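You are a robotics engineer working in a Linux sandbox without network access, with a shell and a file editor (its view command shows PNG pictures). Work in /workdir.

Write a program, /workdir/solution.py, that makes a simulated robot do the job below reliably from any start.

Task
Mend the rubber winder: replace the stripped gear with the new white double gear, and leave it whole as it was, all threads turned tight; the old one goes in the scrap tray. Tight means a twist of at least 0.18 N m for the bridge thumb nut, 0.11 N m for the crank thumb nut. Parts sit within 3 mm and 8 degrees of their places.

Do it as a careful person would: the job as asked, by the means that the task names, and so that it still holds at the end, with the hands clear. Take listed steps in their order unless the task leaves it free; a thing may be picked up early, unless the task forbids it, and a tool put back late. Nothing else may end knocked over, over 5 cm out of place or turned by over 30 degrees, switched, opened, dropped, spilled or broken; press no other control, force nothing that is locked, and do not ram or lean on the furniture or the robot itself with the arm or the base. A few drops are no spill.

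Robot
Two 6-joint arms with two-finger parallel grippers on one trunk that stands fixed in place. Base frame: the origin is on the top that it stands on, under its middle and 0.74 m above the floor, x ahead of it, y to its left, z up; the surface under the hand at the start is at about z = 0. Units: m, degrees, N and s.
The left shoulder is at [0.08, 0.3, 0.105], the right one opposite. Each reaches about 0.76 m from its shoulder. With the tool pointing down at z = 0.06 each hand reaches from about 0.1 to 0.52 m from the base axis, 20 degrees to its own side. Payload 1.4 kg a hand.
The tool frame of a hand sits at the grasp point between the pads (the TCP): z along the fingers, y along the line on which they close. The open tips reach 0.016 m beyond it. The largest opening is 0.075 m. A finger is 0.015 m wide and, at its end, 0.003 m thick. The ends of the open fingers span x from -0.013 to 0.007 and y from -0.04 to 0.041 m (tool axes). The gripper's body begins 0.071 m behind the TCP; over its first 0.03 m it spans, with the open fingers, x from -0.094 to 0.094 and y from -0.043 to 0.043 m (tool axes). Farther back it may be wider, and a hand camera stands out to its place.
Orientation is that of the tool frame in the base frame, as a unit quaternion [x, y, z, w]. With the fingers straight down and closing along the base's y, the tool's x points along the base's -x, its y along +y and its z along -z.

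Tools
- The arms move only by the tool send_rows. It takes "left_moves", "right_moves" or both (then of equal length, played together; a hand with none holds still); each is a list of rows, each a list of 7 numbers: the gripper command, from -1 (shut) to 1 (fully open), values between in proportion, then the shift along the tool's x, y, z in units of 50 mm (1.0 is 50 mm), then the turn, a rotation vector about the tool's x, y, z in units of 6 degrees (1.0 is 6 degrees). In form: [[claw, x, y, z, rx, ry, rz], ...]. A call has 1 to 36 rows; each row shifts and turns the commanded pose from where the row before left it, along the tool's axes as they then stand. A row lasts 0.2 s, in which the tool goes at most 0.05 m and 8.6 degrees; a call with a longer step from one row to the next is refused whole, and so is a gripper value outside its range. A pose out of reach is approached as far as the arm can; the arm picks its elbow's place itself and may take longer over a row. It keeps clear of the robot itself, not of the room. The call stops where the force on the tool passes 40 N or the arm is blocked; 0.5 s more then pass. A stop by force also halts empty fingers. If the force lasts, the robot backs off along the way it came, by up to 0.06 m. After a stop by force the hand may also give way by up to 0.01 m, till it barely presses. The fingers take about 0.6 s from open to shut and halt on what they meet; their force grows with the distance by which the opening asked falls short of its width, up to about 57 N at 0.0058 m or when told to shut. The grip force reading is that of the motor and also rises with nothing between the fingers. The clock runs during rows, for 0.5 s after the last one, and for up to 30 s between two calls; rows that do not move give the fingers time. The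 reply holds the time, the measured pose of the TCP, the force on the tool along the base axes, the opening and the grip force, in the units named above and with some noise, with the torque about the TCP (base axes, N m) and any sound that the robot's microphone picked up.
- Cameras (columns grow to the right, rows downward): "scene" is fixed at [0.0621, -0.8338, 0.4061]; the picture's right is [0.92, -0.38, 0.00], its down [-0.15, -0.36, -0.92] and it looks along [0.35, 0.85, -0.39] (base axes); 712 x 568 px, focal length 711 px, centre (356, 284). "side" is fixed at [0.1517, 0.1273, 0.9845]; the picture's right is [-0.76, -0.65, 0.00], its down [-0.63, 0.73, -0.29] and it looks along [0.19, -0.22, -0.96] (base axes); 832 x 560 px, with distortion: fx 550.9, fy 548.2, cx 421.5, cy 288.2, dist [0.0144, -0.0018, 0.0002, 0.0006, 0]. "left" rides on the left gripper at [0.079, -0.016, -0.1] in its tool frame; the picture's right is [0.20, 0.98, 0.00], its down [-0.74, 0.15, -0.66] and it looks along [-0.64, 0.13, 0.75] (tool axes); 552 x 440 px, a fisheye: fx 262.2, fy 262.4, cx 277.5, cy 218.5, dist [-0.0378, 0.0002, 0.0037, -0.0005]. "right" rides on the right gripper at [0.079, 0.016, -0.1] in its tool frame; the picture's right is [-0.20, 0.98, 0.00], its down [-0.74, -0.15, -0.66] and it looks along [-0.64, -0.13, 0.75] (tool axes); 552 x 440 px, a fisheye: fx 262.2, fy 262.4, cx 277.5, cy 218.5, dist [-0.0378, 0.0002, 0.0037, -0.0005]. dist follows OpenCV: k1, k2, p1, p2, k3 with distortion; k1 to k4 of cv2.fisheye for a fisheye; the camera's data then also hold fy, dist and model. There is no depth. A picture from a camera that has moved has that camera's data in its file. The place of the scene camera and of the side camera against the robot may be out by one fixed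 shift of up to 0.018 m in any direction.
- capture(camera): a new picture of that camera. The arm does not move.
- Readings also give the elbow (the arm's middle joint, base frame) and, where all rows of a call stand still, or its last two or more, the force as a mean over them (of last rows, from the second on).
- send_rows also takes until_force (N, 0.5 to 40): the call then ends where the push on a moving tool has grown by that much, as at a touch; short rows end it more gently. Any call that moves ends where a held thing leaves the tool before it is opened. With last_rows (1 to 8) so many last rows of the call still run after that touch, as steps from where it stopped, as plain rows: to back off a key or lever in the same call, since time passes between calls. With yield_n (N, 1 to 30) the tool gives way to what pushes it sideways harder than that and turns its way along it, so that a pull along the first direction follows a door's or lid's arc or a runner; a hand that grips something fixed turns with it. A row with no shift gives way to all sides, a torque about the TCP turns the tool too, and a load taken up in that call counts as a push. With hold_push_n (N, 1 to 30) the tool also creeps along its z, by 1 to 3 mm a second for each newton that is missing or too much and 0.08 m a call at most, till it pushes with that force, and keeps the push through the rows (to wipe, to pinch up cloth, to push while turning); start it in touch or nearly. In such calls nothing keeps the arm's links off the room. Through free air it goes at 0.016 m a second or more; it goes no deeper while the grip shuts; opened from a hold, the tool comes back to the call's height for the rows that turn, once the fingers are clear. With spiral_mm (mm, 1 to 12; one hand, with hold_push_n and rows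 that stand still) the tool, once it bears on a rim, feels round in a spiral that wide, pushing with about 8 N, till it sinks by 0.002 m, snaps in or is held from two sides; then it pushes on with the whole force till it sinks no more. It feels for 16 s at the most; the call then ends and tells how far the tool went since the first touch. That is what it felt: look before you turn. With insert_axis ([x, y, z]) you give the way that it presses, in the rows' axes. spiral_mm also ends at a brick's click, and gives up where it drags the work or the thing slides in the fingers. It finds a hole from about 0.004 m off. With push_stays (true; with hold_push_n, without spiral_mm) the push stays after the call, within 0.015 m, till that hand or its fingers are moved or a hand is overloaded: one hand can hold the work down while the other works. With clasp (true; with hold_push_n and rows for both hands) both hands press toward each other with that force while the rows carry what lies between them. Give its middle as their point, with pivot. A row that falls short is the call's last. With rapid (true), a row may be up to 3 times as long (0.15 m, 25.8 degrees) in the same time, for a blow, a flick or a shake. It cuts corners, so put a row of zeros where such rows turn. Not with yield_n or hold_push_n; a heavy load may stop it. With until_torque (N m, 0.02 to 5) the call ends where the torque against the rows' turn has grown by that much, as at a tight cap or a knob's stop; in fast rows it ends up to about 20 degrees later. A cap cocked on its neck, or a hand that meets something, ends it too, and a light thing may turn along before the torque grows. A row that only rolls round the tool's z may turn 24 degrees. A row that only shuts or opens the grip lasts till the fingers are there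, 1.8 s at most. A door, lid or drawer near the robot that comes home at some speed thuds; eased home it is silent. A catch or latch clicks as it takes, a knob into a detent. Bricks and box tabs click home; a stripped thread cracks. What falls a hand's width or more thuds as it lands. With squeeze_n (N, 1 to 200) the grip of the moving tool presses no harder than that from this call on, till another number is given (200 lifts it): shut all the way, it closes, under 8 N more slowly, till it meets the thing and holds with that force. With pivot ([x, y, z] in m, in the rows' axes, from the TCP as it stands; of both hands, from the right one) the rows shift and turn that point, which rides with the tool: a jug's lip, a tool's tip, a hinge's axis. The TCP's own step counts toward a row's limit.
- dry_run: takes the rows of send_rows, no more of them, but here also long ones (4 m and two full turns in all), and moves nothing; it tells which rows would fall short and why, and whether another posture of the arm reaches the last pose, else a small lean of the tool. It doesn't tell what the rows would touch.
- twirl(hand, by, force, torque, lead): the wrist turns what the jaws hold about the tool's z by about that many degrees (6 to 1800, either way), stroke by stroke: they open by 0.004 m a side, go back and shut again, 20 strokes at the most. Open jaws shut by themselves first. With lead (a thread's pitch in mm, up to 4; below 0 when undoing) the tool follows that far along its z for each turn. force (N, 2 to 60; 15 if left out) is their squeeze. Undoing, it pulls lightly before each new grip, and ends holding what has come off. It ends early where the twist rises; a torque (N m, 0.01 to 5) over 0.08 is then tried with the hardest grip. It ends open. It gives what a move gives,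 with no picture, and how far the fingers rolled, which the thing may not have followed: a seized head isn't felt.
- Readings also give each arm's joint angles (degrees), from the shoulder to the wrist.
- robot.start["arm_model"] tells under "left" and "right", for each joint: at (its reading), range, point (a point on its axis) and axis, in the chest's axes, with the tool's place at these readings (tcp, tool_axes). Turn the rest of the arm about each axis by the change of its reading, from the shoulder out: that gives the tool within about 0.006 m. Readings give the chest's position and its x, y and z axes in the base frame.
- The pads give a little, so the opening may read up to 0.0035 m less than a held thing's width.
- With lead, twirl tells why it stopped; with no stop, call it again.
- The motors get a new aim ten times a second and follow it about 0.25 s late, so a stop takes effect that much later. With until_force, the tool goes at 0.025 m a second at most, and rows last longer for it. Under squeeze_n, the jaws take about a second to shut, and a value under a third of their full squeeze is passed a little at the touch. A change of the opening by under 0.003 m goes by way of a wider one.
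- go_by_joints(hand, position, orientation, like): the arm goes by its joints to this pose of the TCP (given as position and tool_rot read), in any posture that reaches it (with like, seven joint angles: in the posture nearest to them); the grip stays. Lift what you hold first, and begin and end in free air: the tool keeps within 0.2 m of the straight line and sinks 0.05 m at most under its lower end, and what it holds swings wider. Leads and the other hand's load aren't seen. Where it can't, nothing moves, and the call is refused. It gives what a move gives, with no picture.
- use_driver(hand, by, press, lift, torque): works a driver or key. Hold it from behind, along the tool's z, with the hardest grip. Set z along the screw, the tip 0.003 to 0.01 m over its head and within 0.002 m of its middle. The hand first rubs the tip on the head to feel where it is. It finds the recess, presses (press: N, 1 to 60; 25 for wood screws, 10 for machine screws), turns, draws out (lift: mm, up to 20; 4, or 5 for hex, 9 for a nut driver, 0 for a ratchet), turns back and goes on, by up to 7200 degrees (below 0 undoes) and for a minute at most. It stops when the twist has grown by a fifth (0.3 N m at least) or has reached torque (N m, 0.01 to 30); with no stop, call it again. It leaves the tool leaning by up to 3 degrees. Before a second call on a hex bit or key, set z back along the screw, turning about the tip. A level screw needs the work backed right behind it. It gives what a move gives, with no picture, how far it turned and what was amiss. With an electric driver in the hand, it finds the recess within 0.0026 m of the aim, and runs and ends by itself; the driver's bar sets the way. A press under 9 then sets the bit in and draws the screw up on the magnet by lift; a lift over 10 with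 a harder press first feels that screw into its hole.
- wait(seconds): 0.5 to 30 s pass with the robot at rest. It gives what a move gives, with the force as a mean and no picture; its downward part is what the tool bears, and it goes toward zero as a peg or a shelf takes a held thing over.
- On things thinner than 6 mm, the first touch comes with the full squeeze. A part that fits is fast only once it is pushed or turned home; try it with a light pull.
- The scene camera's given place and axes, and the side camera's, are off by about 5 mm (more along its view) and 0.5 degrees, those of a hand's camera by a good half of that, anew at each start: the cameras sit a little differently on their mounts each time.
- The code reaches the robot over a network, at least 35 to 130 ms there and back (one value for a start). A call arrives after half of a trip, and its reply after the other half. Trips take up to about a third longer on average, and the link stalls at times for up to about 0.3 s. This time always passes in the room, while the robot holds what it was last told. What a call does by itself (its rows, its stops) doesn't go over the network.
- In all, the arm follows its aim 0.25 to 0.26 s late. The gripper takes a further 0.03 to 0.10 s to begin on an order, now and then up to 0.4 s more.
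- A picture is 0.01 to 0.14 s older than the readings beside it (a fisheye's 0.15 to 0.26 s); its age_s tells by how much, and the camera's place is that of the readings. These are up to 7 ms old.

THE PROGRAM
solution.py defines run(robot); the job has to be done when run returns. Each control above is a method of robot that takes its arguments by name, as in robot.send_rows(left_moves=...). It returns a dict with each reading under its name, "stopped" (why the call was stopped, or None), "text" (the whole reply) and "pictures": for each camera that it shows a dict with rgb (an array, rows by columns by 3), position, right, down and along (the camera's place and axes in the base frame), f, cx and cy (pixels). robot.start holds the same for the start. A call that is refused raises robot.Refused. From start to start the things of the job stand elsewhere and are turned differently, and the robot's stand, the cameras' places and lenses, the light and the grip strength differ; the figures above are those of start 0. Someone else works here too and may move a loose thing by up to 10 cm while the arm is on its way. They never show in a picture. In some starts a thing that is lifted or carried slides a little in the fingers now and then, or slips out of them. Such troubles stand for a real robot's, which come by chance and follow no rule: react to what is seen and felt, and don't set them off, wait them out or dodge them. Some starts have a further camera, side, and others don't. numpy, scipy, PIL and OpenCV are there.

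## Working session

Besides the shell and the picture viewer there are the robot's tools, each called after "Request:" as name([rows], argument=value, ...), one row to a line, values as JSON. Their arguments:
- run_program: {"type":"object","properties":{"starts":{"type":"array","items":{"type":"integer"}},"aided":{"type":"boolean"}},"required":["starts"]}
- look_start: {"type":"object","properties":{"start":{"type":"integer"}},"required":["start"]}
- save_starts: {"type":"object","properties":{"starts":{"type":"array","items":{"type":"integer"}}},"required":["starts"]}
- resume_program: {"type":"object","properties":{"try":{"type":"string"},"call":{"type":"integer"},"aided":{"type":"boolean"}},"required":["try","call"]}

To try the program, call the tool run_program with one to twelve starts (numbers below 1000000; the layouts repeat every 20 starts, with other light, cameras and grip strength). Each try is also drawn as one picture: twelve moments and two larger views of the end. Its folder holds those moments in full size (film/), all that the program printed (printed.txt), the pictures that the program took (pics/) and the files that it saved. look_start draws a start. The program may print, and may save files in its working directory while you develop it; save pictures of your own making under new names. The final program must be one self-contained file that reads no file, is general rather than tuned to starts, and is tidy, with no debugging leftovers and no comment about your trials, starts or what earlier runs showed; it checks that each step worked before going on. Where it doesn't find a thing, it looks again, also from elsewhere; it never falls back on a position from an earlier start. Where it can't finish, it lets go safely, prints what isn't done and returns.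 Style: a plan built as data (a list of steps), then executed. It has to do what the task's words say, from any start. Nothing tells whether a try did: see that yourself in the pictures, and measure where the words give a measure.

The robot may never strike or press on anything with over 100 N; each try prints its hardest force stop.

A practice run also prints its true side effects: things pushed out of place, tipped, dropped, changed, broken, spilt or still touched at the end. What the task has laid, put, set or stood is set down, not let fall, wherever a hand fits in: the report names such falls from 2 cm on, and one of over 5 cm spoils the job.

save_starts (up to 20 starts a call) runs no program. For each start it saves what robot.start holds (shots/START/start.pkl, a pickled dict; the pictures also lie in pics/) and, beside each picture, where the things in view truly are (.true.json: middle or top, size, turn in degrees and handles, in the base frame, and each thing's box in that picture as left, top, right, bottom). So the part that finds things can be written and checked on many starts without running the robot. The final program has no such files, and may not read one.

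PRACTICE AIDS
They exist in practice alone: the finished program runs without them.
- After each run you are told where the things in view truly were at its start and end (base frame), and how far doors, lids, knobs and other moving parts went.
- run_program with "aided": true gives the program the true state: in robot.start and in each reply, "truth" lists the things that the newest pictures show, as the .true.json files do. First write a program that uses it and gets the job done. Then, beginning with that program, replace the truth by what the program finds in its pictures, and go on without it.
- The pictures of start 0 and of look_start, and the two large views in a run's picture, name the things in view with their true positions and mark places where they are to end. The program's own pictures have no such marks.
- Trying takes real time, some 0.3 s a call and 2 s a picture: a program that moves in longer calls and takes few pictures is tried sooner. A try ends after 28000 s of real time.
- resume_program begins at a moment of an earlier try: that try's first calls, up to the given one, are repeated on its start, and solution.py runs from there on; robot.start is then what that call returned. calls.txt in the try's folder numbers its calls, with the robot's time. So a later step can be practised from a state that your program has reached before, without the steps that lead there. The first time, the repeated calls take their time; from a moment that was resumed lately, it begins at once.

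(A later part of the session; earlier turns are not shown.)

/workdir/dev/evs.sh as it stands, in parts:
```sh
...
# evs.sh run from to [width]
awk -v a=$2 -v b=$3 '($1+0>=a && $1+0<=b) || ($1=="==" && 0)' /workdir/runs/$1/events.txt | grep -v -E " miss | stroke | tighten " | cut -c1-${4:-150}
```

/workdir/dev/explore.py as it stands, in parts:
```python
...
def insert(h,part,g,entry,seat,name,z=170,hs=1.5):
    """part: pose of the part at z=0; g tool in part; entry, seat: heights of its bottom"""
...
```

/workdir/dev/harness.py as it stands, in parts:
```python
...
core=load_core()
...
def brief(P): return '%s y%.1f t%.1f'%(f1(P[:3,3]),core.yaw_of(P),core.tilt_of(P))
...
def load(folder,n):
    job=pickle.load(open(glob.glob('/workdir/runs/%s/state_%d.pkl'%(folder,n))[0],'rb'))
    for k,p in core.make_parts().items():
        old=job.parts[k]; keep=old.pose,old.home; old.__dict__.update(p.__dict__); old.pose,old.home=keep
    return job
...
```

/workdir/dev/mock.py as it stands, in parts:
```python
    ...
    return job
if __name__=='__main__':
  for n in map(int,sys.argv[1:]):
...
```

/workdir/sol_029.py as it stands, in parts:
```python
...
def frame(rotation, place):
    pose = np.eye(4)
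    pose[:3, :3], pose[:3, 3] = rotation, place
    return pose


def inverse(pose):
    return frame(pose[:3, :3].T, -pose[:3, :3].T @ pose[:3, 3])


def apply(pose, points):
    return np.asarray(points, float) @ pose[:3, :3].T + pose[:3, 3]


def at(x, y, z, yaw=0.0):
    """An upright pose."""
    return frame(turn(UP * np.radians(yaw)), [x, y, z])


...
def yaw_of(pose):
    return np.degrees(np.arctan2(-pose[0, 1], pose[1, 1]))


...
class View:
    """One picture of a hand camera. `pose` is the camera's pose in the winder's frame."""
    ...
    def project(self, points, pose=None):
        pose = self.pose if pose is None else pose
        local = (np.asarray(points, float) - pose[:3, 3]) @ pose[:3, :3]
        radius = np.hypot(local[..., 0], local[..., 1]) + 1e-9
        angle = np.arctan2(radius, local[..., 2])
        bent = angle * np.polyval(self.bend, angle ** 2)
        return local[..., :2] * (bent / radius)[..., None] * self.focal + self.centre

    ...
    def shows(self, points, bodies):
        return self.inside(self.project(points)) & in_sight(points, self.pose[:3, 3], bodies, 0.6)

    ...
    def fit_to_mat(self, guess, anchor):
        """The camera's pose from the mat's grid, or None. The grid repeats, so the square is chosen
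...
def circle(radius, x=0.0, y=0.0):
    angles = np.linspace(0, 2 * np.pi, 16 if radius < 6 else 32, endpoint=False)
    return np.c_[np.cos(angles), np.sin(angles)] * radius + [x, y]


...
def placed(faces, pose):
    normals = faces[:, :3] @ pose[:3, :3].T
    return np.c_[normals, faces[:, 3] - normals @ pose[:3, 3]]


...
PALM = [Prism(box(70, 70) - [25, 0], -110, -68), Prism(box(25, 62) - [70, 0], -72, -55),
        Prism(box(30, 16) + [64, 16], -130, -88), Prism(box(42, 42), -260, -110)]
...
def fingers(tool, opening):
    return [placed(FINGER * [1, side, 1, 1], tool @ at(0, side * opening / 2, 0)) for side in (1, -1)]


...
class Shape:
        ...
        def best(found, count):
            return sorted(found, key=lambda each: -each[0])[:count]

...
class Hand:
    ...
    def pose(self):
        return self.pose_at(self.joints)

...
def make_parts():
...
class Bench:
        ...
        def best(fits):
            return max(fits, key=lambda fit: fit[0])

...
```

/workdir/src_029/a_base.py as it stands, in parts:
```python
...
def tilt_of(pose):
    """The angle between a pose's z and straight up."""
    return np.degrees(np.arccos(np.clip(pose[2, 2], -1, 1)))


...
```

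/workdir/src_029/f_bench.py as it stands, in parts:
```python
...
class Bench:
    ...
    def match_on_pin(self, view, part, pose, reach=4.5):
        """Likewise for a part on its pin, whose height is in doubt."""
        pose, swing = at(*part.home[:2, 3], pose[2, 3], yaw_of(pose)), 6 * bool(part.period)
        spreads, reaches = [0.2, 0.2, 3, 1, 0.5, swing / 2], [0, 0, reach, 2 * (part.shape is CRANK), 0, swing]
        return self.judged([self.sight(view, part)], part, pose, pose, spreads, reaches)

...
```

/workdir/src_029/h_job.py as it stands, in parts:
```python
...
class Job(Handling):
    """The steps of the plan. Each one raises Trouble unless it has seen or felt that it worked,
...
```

View /workdir/runs/029_start209/film.png

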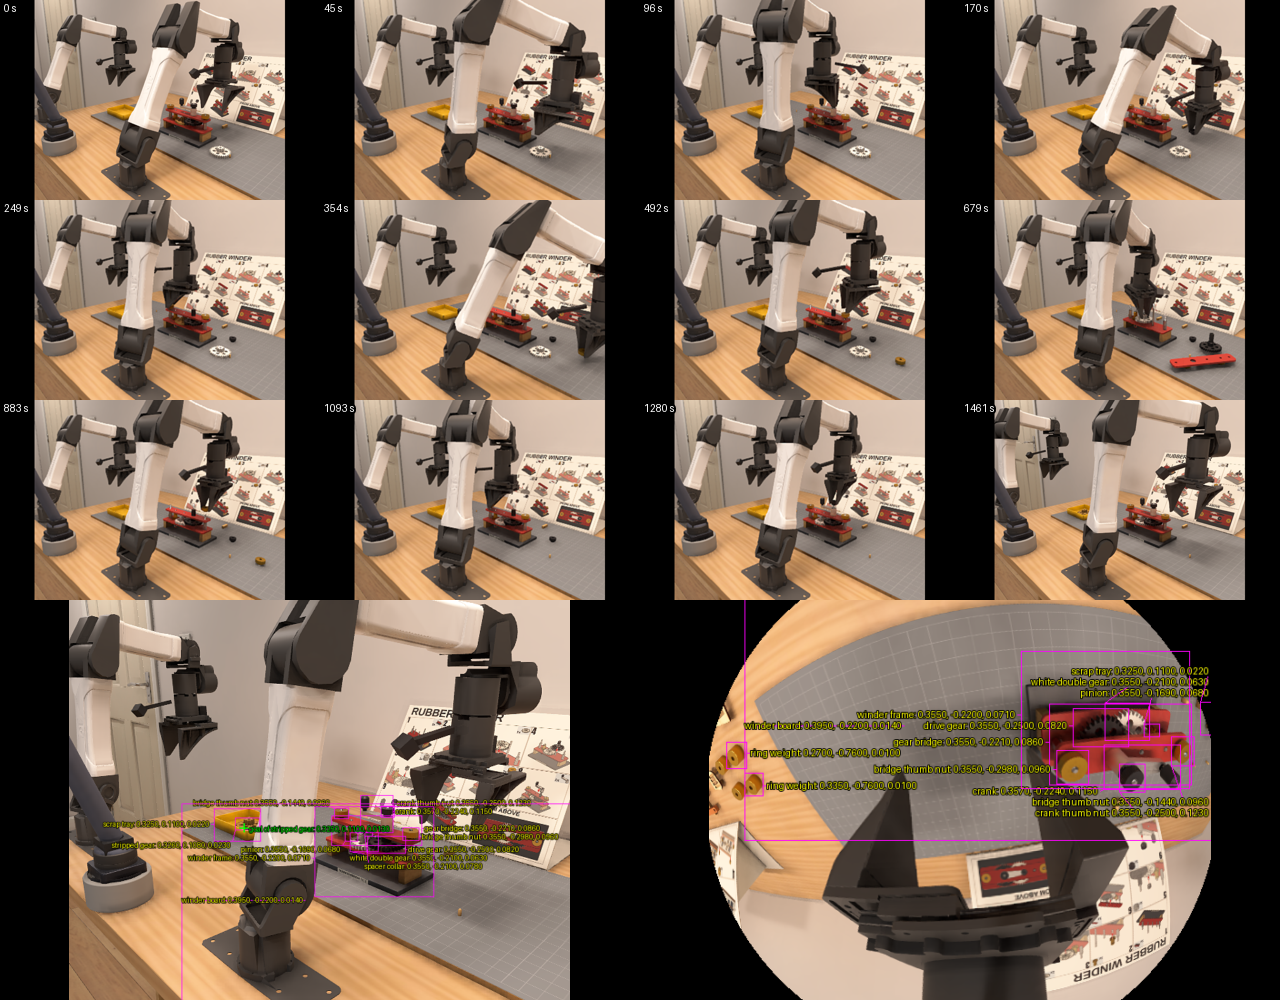

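```bash
cd /workdir; ls runs/029_start209 runs/029_start209/film; ls runs/029_start209/pics | tail -50 | grep png | tr '\n' ' '; ls runs/029_start209/pics | grep -c png; tail -5 runs/029_start209/calls.txt; grep -n -B3 -A3 "left the tool" runs/029_start20[02]/calls.txt | cut -c1-200
```

```text
runs/029_start209:
calls.txt
film
film.png
pics
printed.txt
solution.py

runs/029_start209/film:
00_0s.png
01_45s.png
02_96s.png
03_170s.png
04_249s.png
05_354s.png
06_492s.png
07_679s.png
08_883s.png
09_1093s.png
10_1280s.png
11_1461s.png
649_right.png 651_right.png 653_right.png 655_right.png 658_right.png 660_right.png 663_right.png 667_right.png 671_right.png 678_right.png 686_right.png 693_right.png 701_right.png 704_right.png 708_left.png 710_left.png 712_left.png 715_left.png 717_left.png 719_left.png 722_left.png 724_left.png 726_left.png 730_left.png 732_left.png 194
673 1452.7 s send_rows
674 1452.8 s capture
675 1454.2 s go_by_joints
676 1456.6 s send_rows
677 1461.1 s send_rows
```

```bash
cd /workdir; ls runs/029_start200/pics | tail -4; cat runs/029_start200/pics/$(ls runs/029_start200/pics | grep json | tail -1) | head -c 600; echo; cat > dev/t67.py <<'EOF'
import sys,glob,json,numpy as np,cv2
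sys.path.insert(0,'/workdir')
from sol_029 import *
C={2:(305,-170),4:(305,-170),10:(305,-170),17:(305,-170),1:(355,-70),19:(355,-70),15:(305,-70),9:(355,-220),11:(355,-220)}
P=make_parts(); tiles=[]
for d in sorted(glob.glob('/workdir/runs/%s_start*'%sys.argv[1])):
    n=int(d.split('start')[1]); c=C.get(n%20,(355,-170)); F=sorted(glob.glob(d+'/pics/*.png')); best=[]
    sp=apply(P['spacer'].home,np.array([[x,y,z] for x,y in circle(7.3) for z in (1,3,5,7,9)]))
    bodies=[b for k,p in P.items() if k not in('tray',) for b in p.shape.bodies(p.home)]
    for f in F[-32:]:
        j=json.load(open(f[:-4]+'.json')); j['rgb']=cv2.imread(f)[...,::-1]; v=View(j); v.pose=at(-c[0],-c[1],0)@v.reported
        tool=v.pose@inverse(frame(np.array([[.2,.98,0],[-.74,.15,-.66],[-.64,.13,.75]]).T,[79,-16,-100]) if 'left' in f else frame(np.array([[-.2,.98,0],[-.74,-.15,-.66],[-.64,-.13,.75]]).T,[79,16,-100]))
        best.append((v.shows(sp,bodies+fingers(tool,75)+[placed(p.faces,tool) for p in PALM[:2]]).mean()/np.linalg.norm(v.pose[:3,3]-sp[0]),f,v))
    for s,f,v in sorted(best,key=lambda b:-b[0])[:2]:
        p=v.fit_to_mat(v.pose,np.array([0,0,120.])); v.pose=v.pose if p is None else p
        u=v.project(np.array([0,10,76.])); im=cv2.getRectSubPix(cv2.imread(f),(70,70),tuple(map(float,u))); im=cv2.resize(im,(245,245),interpolation=cv2.INTER_CUBIC)
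        cv2.putText(im,'%d %s'%(n,f.split('/')[-1][:-4]),(3,14),0,0.5,(0,255,0),1); tiles.append(im)
cv2.imwrite('/workdir/pics/spacers_%s.png'%sys.argv[1],np.vstack([np.hstack(tiles[i:i+6]) for i in range(0,len(tiles),6)]))
EOF
python dev/t67.py 029
```

```text
708_left.json
708_left.png
710_left.json
710_left.png
{"position": [0.2365, 0.179, 0.2514], "right": [0.2695, 0.959, -0.0878], "down": [0.6955, -0.1307, 0.7065], "along": [0.666, -0.2515, -0.7023], "f": 262.2, "cx": 277.5, "cy": 218.5, "fy": 262.4, "dist": [-0.0378, 0.0002, 0.0037, -0.0005], "model": "fisheye", "age_s": 0.213}
```

View /workdir/pics/spacers_029.png

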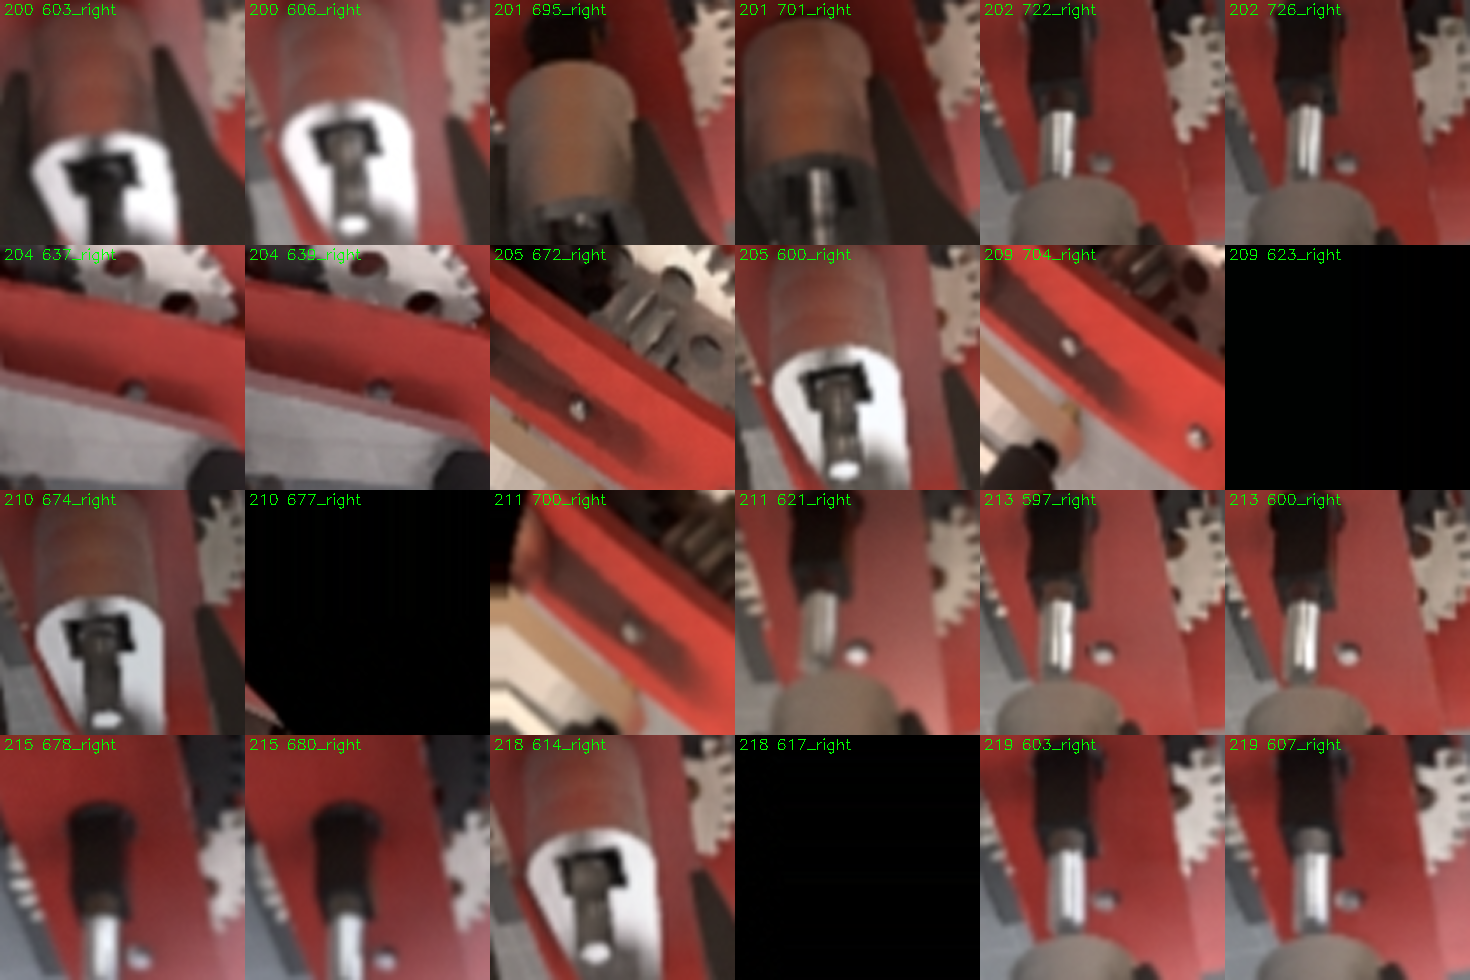

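```bash
cd /workdir; cat > dev/t67.py <<'EOF'
import sys,glob,json,numpy as np,cv2
sys.path.insert(0,'/workdir')
from sol_029 import *
C={2:(305,-170),4:(305,-170),10:(305,-170),17:(305,-170),1:(355,-70),19:(355,-70),15:(305,-70),9:(355,-220),11:(355,-220)}
M=frame(Rotation.from_matrix(np.array([[-.2,.98,0],[-.74,-.15,-.66],[-.64,-.13,.75]]).T).as_matrix(),[79,16,-100])
def listing(d):
    n=int(d.split('start')[1]); c=C.get(n%20,(355,-170)); out=[]
    for f in sorted(glob.glob(d+'/pics/*right.png'),key=lambda f:int(f.split('/')[-1].split('_')[0])):
        j=json.load(open(f[:-4]+'.json')); R=Rotation.from_matrix(np.array([j['right'],j['down'],j['along']]).T).as_matrix()
        pose=at(-c[0],-c[1],0)@frame(R,np.array(j['position'])*1e3); out.append((f,j,pose,pose@inverse(M)))
    return out
def view(e):
    f,j,pose,_=e; v=View(dict(j,rgb=cv2.imread(f)[...,::-1])); p=v.fit_to_mat(pose,inverse(M)[:3,3]); v.pose=pose if p is None else p; return v
def tile(e,point,size=80,out=240):
    v=view(e); f=e[0]; u=v.project(np.array(point,float)); im=cv2.resize(cv2.getRectSubPix(cv2.imread(f),(size,size),tuple(map(float,u))),(out,out),interpolation=cv2.INTER_CUBIC)
    cv2.putText(im,f.split('start')[1].replace('/pics/',' ')[:-10],(3,14),0,0.5,(0,255,0),1); return im
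def sheet(tiles,name,w=6):
    tiles=tiles+[tiles[0]*0]*(-len(tiles)%w); cv2.imwrite('/workdir/pics/%s.png'%name,np.vstack([np.hstack(tiles[i:i+w]) for i in range(0,len(tiles),w)]))
if __name__=='__main__':
    tiles=[]
    for d in sorted(glob.glob('/workdir/runs/%s_start*'%sys.argv[1])):
        L=[e for e in listing(d) if np.linalg.norm(e[3][:2,3]-[0,9])<12 and 100<e[3][2,3]<130 and abs(yaw_of(e[3])-70)<9]
        tiles.append(tile(L[-1],[0,10,76],130,300))
    sheet(tiles,'spacers_'+sys.argv[1],4)
EOF
python dev/t67.py 029
```

```text
(no output)
```

View /workdir/pics/spacers_029.png

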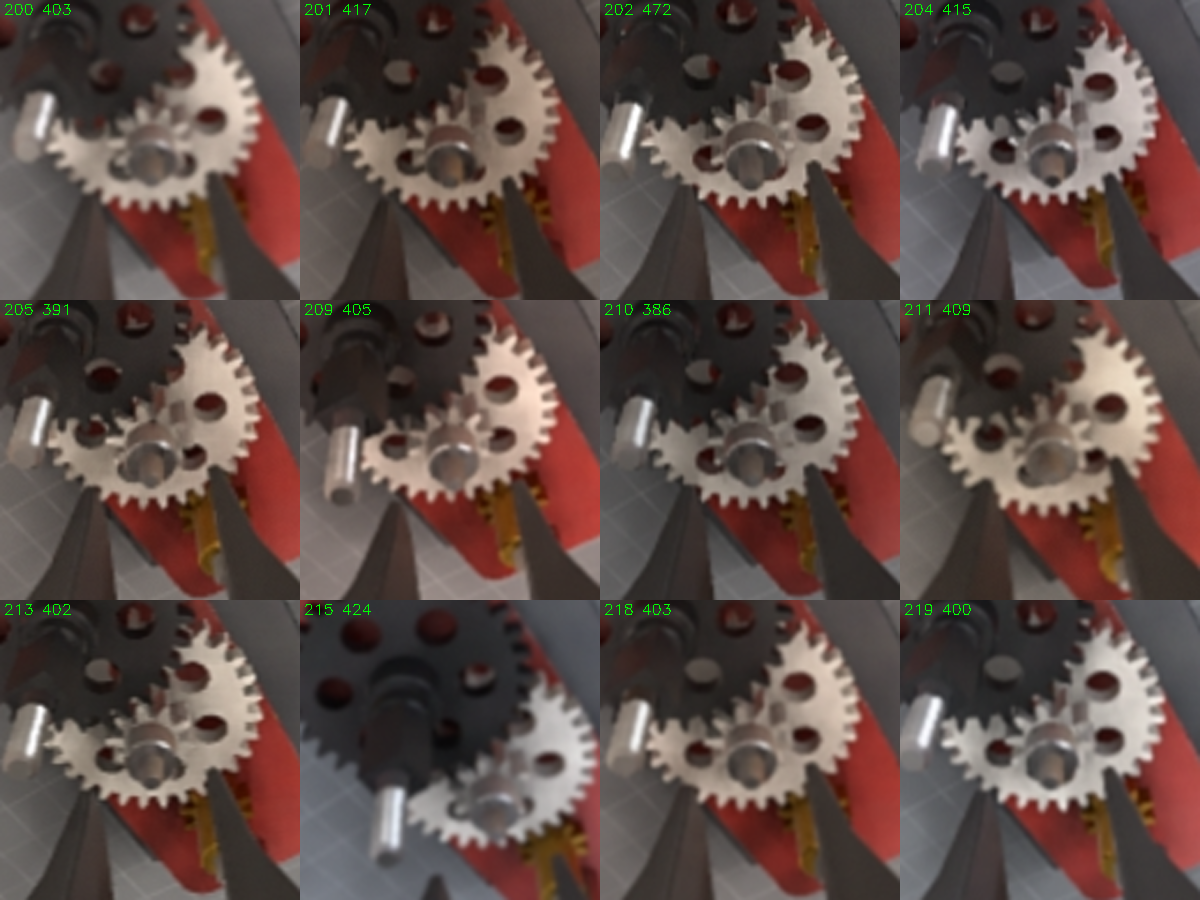

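```bash
cd /workdir; grep -H "does not go onto\|does not sit" runs/02[468]_*/events.txt | sed 's/runs\///; s/\/events.txt//' | cut -c1-90; grep -B22 -m1 "drive gear does not go" runs/028_start78/events.txt | cut -c1-170; grep -B20 -m1 "bridge does not go" runs/028_start78/events.txt | cut -c1-170
```

```text
024_start42:399 TROUBLE the bridge does not go onto its pin
024_start57:672 TROUBLE the crank does not go onto its pin
024_start57:699 TROUBLE the crank does not go onto its pin
024_start57:722 TROUBLE the crank does not go onto its pin
026_start64:400 TROUBLE the drive gear does not go onto its pin
028_start78:363 TROUBLE the drive gear does not go onto its pin
028_start78:498 TROUBLE the bridge does not go onto its pin
340    miss [-1.0 -0.4] 0.0 000100
341    miss [0.7 0.3] 0.0 000100
343 grasp drive gear [-1.5 -31.2 139.1] y-0.1 t1.9 s0.67/0.67 slid [-0.0 0.0 0.0 0.1 0.0 0.0] op15.9 T[-2 -31 140.0] y0 t2
343    miss [0.7 0.9] 0.1 000110
344    miss [1.1 -0.5] -0.0 000110
345    miss [1.0 -0.3] -0.1 000110
346    miss [-1.1 -0.2] 0.1 000100
347    miss [-1.0 -0.3] 0.1 000100
349 grasp drive gear [-2.0 -30.8 139.3] y-0.0 t1.9 s0.68/0.68 slid [-0.0 0.0 0.0 0.1 0.0 0.0] op15.9 T[-3 -31 140.0] y0 t2
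349    miss [1.3 0.5] 0.1 000100
350    miss [-0.8 -0.2] 0.1 000100
351    miss [-0.7 -0.2] 0.1 000100
352    miss [1.0 -0.5] -0.0 000110
353    miss [0.6 0.4] 0.1 000100
356 grasp drive gear [2.4 -30.1 131.5] y-0.2 t0.8 s0.70/0.70 slid [-0.0 0.0 0.0 0.1 0.0 -0.0] op15.9 T[2 -30 132.0] y0 t1
356 probe drive gear [2.4 -0.1 6.5 0.6 -0.5 -0.2] F [-2.4, -1.0, 3.3]
357 probe drive gear [2.4 0.3 6.6 0.6 0.1 -0.5] F [-2.4, -0.6, 2.7]
358 probe drive gear [2.4 0.7 6.3 0.3 0.7 -0.7] F [-2.0, -1.1, 3.1]
359 probe drive gear [2.4 0.4 6.2 0.1 1.2 -0.4] F [-3.3, -1.2, 2.4]
360 probe drive gear [3.4 0.0 6.3 -0.1 1.5 -0.5] F [-1.5, -1.0, 4.1]
361 probe drive gear [3.6 0.9 6.2 -0.1 2.0 -0.5] F [-1.6, -0.4, 3.6]
363 grasp drive gear [4.6 -30.0 131.4] y-1.2 t2.7 s0.70/0.70 slid [-0.0 0.0 0.0 0.1 0.0 -0.0] op15.9 T[6 -30 132.0] y-1 t3
363 TROUBLE the drive gear does not go onto its pin
477 match bridge [-47.2 -320.3 9.0] y-127.7 t0.0 s0.97 c1.0 T[-47 -320 9.5] y-128 t0
477    miss [0.9 -0.6] 0.1 000000
480 match bridge [-47.1 -320.3 9.0] y-127.8 t0.1 s0.93 cNone T[-47 -320 9.5] y-128 t0
482 grasp bridge [-48.3 -319.2 28.0] y-127.8 t0.4 s0.94/0.94 slid [-0.0 0.1 -0.0 0.0 0.0 0.0] op34.6 T[-49 -319 28.5] y-128 t0
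485 grasp bridge [-3.6 -3.2 141.2] y0.2 t5.8 s0.91/0.91 slid [0.0 0.0 0.0 0.1 -0.0 -0.1] op34.6 T[-4 -3 140.5] y0 t6
485    miss [1.6 1.1] -0.2 100111
486    miss [-0.7 -0.1] 0.0 000100
487    miss [0.5 0.8] 0.1 000100
488    miss [-0.6 0.1] 0.2 000000
489 grasp bridge [-2.0 -2.1 140.2] y-0.1 t6.0 s0.90/0.90 slid [0.0 -0.0 0.0 0.0 -0.0 -0.0] op34.6 T[-2 -2 140.5] y0 t6
489    miss [0.2 0.1] 0.3 000000
491 grasp bridge [-0.2 -1.3 111.0] y-0.2 t0.3 s0.82/0.82 slid [-0.0 -0.1 -0.0 -0.1 0.0 0.0] op34.6 T[0 -1 111.5] y0 t0
491 probe bridge [-0.2 -0.3 7.0 0.0 -0.3 -0.2] F [-2.4, -1.8, 4.2]
492 probe bridge [0.2 -0.6 7.0 -0.4 -0.1 -0.4] F [-3.5, -1.6, 4.5]
493 probe bridge [0.3 -0.7 6.8 -0.6 0.3 -0.3] F [-2.3, -0.6, 3.3]
494 probe bridge [0.5 -0.9 6.7 -0.9 0.7 -0.4] F [-2.7, -1.0, 4.0]
495 probe bridge [0.9 -1.4 6.4 -1.3 0.9 -0.3] F [-3.1, -0.7, -0.2]
496 probe bridge [1.0 -0.5 7.0 -1.7 0.9 -0.1] F [0.8, 0.1, 3.3]
498 grasp bridge [1.1 -2.2 109.9] y-0.2 t2.8 s0.82/0.82 slid [-0.0 -0.1 -0.0 -0.2 -0.0 -0.0] op34.6 T[1 -2 109.5] y0 t3
498 match frame [-0.0 -1.6 0.0] y0.1 t0.0 s0.31 c0.91 T[0 0 9.5] y0 t0
498 TROUBLE the bridge does not go onto its pin
```

```bash
cd /workdir/dev; cat > t68.py <<'EOF'
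from t67 import *
for e in listing('/workdir/runs/'+sys.argv[1]):
    n=int(e[0].split('/')[-1].split('_')[0])
    if int(sys.argv[2])<=n<=int(sys.argv[3]): print('%d:%s y%.0f l%.0f'%(n,e[3][:3,3].round().astype(int),yaw_of(e[3]),180-tilt_of(e[3])),end='; ')
print()
EOF
python t68.py 029_start202 345 470; python t68.py 029_start209 400 470;  python t68.py 029_start201 610 740
```

```text
345:[ 128 -143   85] y-0 l21; 347:[ 132 -141   86] y-0 l21; 350:[ 127 -142   46] y-0 l15; 352:[ 125 -142   65] y-0 l15; 354:[ -3 -33 177] y22 l17; 360:[  0 -33 184] y23 l19; 366:[ -1 -33 185] y23 l19; 369:[ -1 -34 185] y23 l19; 371:[  2 -33 176] y23 l17; 381:[ 13 -29 164] y23 l17; 383:[ 12 -31 184] y23 l16; 385:[ -1 -35 185] y23 l20; 392:[ -1 -33 186] y24 l20; 394:[ -1 -33 186] y24 l20; 396:[  2 -32 176] y24 l17; 405:[ 12 -27 164] y23 l17; 408:[ 13 -27 183] y23 l17; 410:[ -2 -34 185] y23 l22; 412:[ -2 -33 185] y24 l22; 414:[  1 -32 176] y24 l19; 425:[ 11 -28 165] y24 l19; 427:[ 10 -29 184] y24 l18; 430:[ -2 -35 187] y24 l22; 433:[ -3 -34 187] y24 l22; 435:[ -2 -34 187] y24 l22; 437:[ -2 -35 187] y24 l22; 439:[  2 -33 170] y24 l17; 446:[ -1 -33  98] y24 l20; 449:[ -1 -32 120] y24 l20; 452:[  72 -130   46] y3 l8; 455:[  68 -130   28] y3 l5; 457:[  65 -130   48] y3 l5; 460:[  2   9 119] y73 l6; 462:[  2   9 119] y72 l6; 464:[  3   8 119] y72 l6; 466:[  3   9 107] y73 l3; 469:[ 3 10 93] y73 l4; 
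402:[-3 11 95] y68 l13; 405:[ -4  11 117] y68 l13; 410:[ -42 -244   51] y-34 l13; 413:[ -46 -241   33] y-34 l10; 415:[ -46 -241   52] y-34 l9; 418:[ -5  -2 151] y88 l13; 420:[ -5   0 151] y89 l13; 422:[ -2   1 117] y89 l9; 430:[  1   1 116] y88 l8; 432:[  1   0 147] y89 l8; 434:[ -6   0 149] y89 l13; 436:[ -5  -1 149] y89 l13; 438:[ -2   0 108] y89 l10; 441:[-1  0 92] y88 l10; 444:[  0   1 116] y89 l11; 448:[ -79 -219   47] y-35 l7; 451:[ -83 -216   28] y-35 l3; 453:[ -85 -215   47] y-35 l3; 455:[ -4 -76 133] y-2 l4; 462:[ -1 -76 133] y-1 l4; 465:[  0 -77 133] y-2 l5; 467:[  0 -76 134] y-2 l5; 469:[  0 -76 115] y-2 l4; 
612:[-29 167  50] y89 l19; 615:[-30 164  31] y89 l17; 617:[-30 165  55] y89 l18; 619:[ -5 -37 161] y88 l20; 621:[ -2 -35 130] y88 l17; 628:[ -1 -34 112] y87 l17; 631:[  0 -34 135] y87 l17; 635:[ -2  -1 194] y37 l12; 637:[  3  -7 197] y-14 l10; 640:[ -1  -8 191] y85 l10; 642:[  0  -9 202] y95 l11; 644:[  1  -8 204] y36 l13; 646:[  2  -6 202] y-24 l11; 649:[ -3 -36 132] y87 l18; 652:[ -1 -36 133] y87 l18; 655:[ -1 -35 119] y87 l17; 657:[ -3 -35 166] y87 l17; 659:[-29 162  57] y89 l20; 662:[-31 163  57] y89 l20; 664:[-30 164  57] y89 l21; 666:[-31 162  41] y89 l19; 668:[-31 163  37] y89 l19; 671:[-32 161  60] y89 l20; 674:[ -2 -31 180] y33 l8; 676:[-28 164  50] y89 l19; 678:[-30 165  51] y89 l19; 681:[-31 164  37] y89 l18; 683:[-32 163  59] y89 l18; 685:[ -6 -37 165] y86 l21; 688:[ -5 -36 166] y86 l21; 691:[ -4 -37 166] y86 l21; 693:[ -4 -37 166] y86 l21; 695:[ -1 -35 131] y86 l17; 701:[ -1 -35 118] y85 l18; 705:[ -2 -36 140] y88 l18; 708:[  43 -168   45] y8 l2; 710:[  45 -167   45] y8 l3; 714:[  41 -168   29] y8 l2; 717:[  41 -168   51] y8 l2; 719:[ -3 -32 162] y-58 l1; 722:[ -2 -32 162] y-58 l1; 724:[  0 -30 147] y-58 l2; 726:[  1 -32 142] y-58 l1; 729:[  0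 -31 169] y-58 l2; 733:[ -5 -36 154] y137 l2; 735:[ -2 -34 155] y137 l2; 739:[  1 -32 144] y-72 l1; 
```

```bash
cd /workdir/dev; cat > t69.py <<'EOF'
from t67 import *
import harness,core
class H:
    load=None; foot=np.array([-295,-130,0.])
    note=staticmethod(lambda kind,**d: print('   ',d.get('part'),harness.brief(d['at']),'s%.2f c%s'%(d['score'],round(d['colour'],2)),end='') if kind=='match' else None)
tiles=[]
for d in sorted(glob.glob('/workdir/runs/029_start*')):
    L=listing(d)
    for a,b in zip(L[:-1],L[1:]):
        for name,p,z,y,op in (('crank',[0,-34],(105,124),88,32),('spacer',[0,9],(88,100),70,25.5)):
            if int(b[0].split('/')[-1].split('_')[0])>370 and all(np.linalg.norm(e[3][:2,3]-p)<9 and abs(yaw_of(e[3])-y)<9 for e in (a,b)) and z[0]<a[3][2,3]<z[1] and 18<(b[3]-a[3])[2,3]<27:
                job=core.Job.__new__(core.Job); job.parts=core.make_parts(); job.right=job.left=H
                for k in ['crank nut','old gear']+['crank','bridge','left nut','right nut']*(name=='spacer'): job.parts[k].lost=True
                v=view(b); v.fingers=fingers(v.pose@inverse(M),op); part=job.parts[name]; print(b[0].split('start')[1],end='')
                print(' ',job.match_on_pin(v,part,part.home) is not None)
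                if name=='crank': tiles.append(tile(b,[0,-15,110],200,300))
sheet(tiles,'m1',5)
EOF
python t69.py
```

```text
200/pics/403_right.png    spacer [-0.1 10.0 73.1] y-0.0 t0.1 s0.54 c1.0  True
200/pics/606_right.png    crank [0.0 -30.0 90.1] y0.8 t1.0 s0.62 c1.0  True
201/pics/417_right.png    spacer [-0.1 10.0 72.8] y0.0 t0.2 s0.73 c1.0  True
201/pics/631_right.png    crank [0.1 -30.0 92.2] y-1.7 t1.0 s0.55 c1.0  True
201/pics/705_right.png    crank [-0.0 -30.0 90.3] y-0.8 t1.0 s0.49 c1.0  True
202/pics/472_right.png    spacer [-0.2 10.1 71.3] y-0.0 t0.3 s0.64 c1.0  True
202/pics/736_right.png    crank [-0.1 -30.0 90.1] y-0.4 t1.5 s0.74 c1.0  True
204/pics/415_right.png    spacer [-0.3 10.1 72.8] y-0.0 t0.5 s0.52 c1.0  True
204/pics/623_right.png    crank [-0.2 -30.0 89.8] y0.5 t1.5 s0.40 c1.0  False
205/pics/391_right.png    spacer [0.0 10.0 74.0] y0.0 t0.4 s0.55 c1.0  True
205/pics/600_right.png    crank [-0.0 -30.0 90.1] y0.5 t1.4 s0.71 c1.0  True
209/pics/405_right.png    spacer [-0.3 10.1 72.4] y-0.0 t0.3 s0.73 c1.0  True
209/pics/642_right.png    crank [0.0 -30.0 90.4] y-4.5 t1.3 s0.69 c1.0  True
210/pics/386_right.png    spacer [-0.1 10.0 71.2] y0.0 t0.1 s0.60 c1.0  True
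210/pics/589_right.png    crank [-0.1 -30.0 92.6] y-0.9 t1.4 s0.73 c1.0  True
210/pics/674_right.png    crank [-0.1 -30.0 90.0] y-2.2 t1.4 s0.72 c1.0  True
211/pics/409_right.png    spacer [-0.1 10.0 71.6] y0.0 t0.1 s0.63 c1.0  True
211/pics/634_right.png    crank [-0.2 -30.0 89.8] y1.1 t1.2 s0.59 c1.0  True
213/pics/402_right.png    spacer [-0.1 10.1 71.6] y-0.0 t0.1 s0.69 c1.0  True
213/pics/610_right.png    crank [0.0 -30.0 90.1] y-0.8 t1.3 s0.67 c1.0  True
218/pics/403_right.png    spacer [-0.1 10.0 72.8] y0.0 t0.1 s0.58 c1.0  True
218/pics/614_right.png    crank [-0.2 -29.9 90.1] y-0.8 t1.4 s0.70 c1.0  True
219/pics/400_right.png    spacer [-0.2 10.1 72.9] y-0.0 t0.5 s0.71 c1.0  True
219/pics/617_right.png    crank [-0.0 -30.0 90.6] y-2.4 t0.6 s0.53 c1.0  True
```

View /workdir/pics/m1.png

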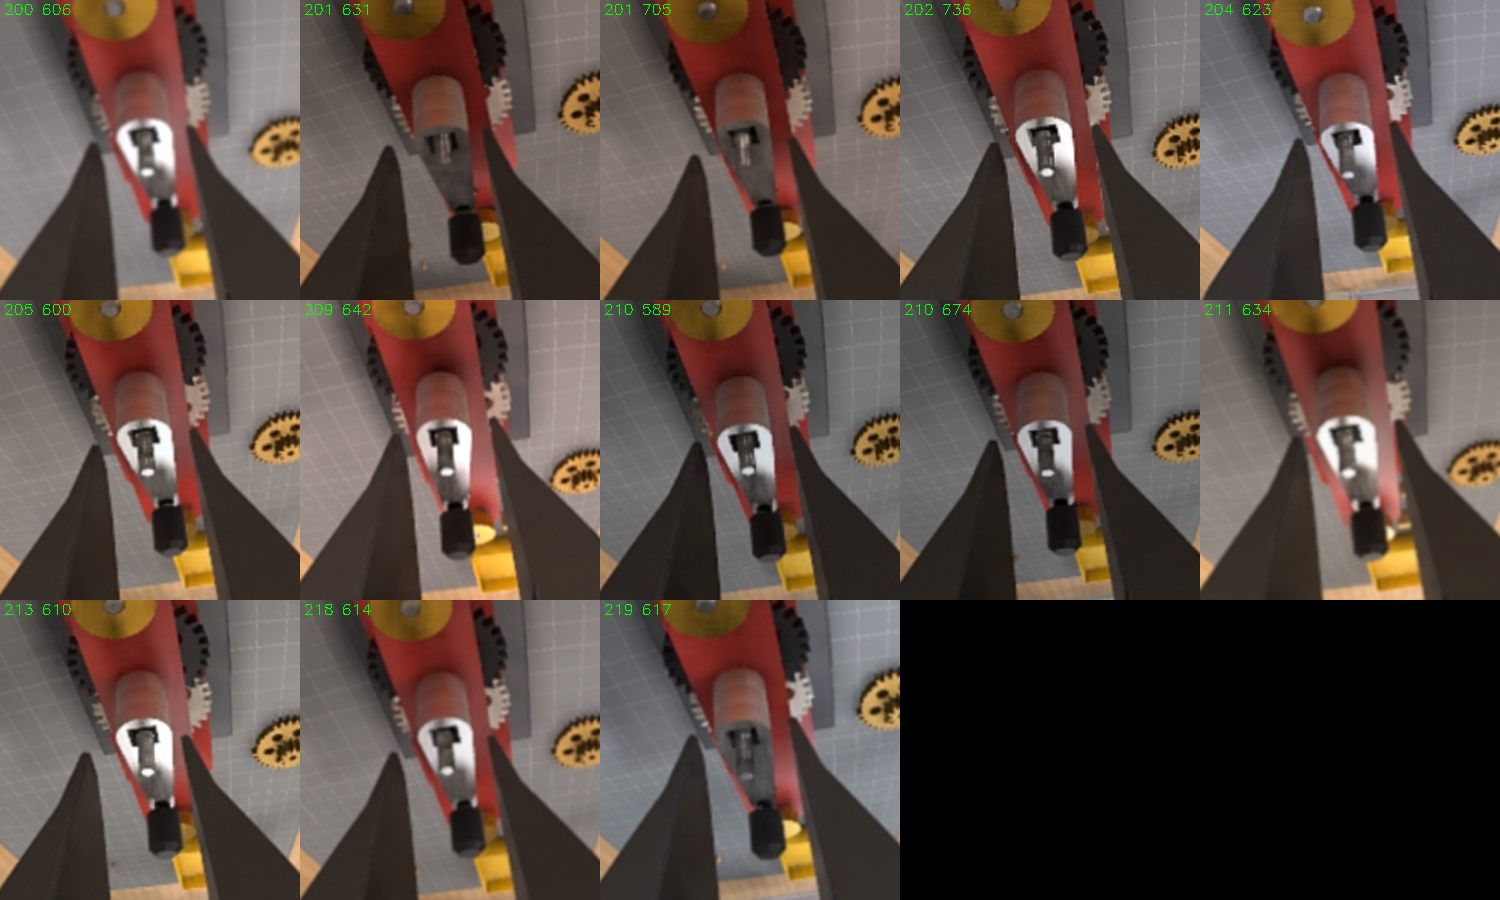

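```bash
cd /workdir; cmp solution.py sol_029.py && echo same; wc -l solution.py; ls; ls src dev
```

```text
same
1894 solution.py
dev
pics
runs
shots
sol_027.py
sol_029.py
solution.py
src
src_017
src_020
src_023
src_024
src_026
src_027
src_028
src_029
start0
dev:
S3.pkl
S6_0.pkl
S6_3.pkl
S6_6.pkl
__pycache__
build.py
data.py
e50.py
e51.py
e52.py
e53.py
e54.py
e55.py
e56.py
e57.py
e58.py
e59.py
e60.py
e61.py
ed.py
edge.py
evs.sh
explore.py
feat.pkl
harness.py
insp.pkl
kin.py
lg.py
m1.py
m2.py
m3.py
mock.py
mont.py
mot.py
mp.py
o1.txt
o2.txt
orth.py
ov.py
plot.py
rings.py
show.py
slides.py
sol_drops.py
t1.py
t10.py
t11.py
t12.py
t13.py
t14.py
t15.py
t16.py
t17.py
t18.py
t19.py
t2.py
t20.py
t21.py
t22.py
t23.py
t24.py
t25.py
t26.py
t27.py
t28.py
t3.py
t30.py
t31.py
t32.py
t33.py
t34.py
t35.py
t36.py
t37.py
t38.py
t4.py
t40.py
t41.py
t42.py
t43.py
t44.py
t5.py
t50.py
t51.py
t52.py
t53.py
t54.py
t55.py
t6.py
t60.py
t61.py
t62.py
t63.py
t64.py
t65.py
t66.py
t67.py
t68.py
t69.py
t7.py
t8.py
t9.py
tg.py
unused.py
views1.py
vis.py

src:
a_base.py
b_view.py
c_shape.py
d_hand.py
e_part.py
f_bench.py
g_handling.py
h_job.py
```

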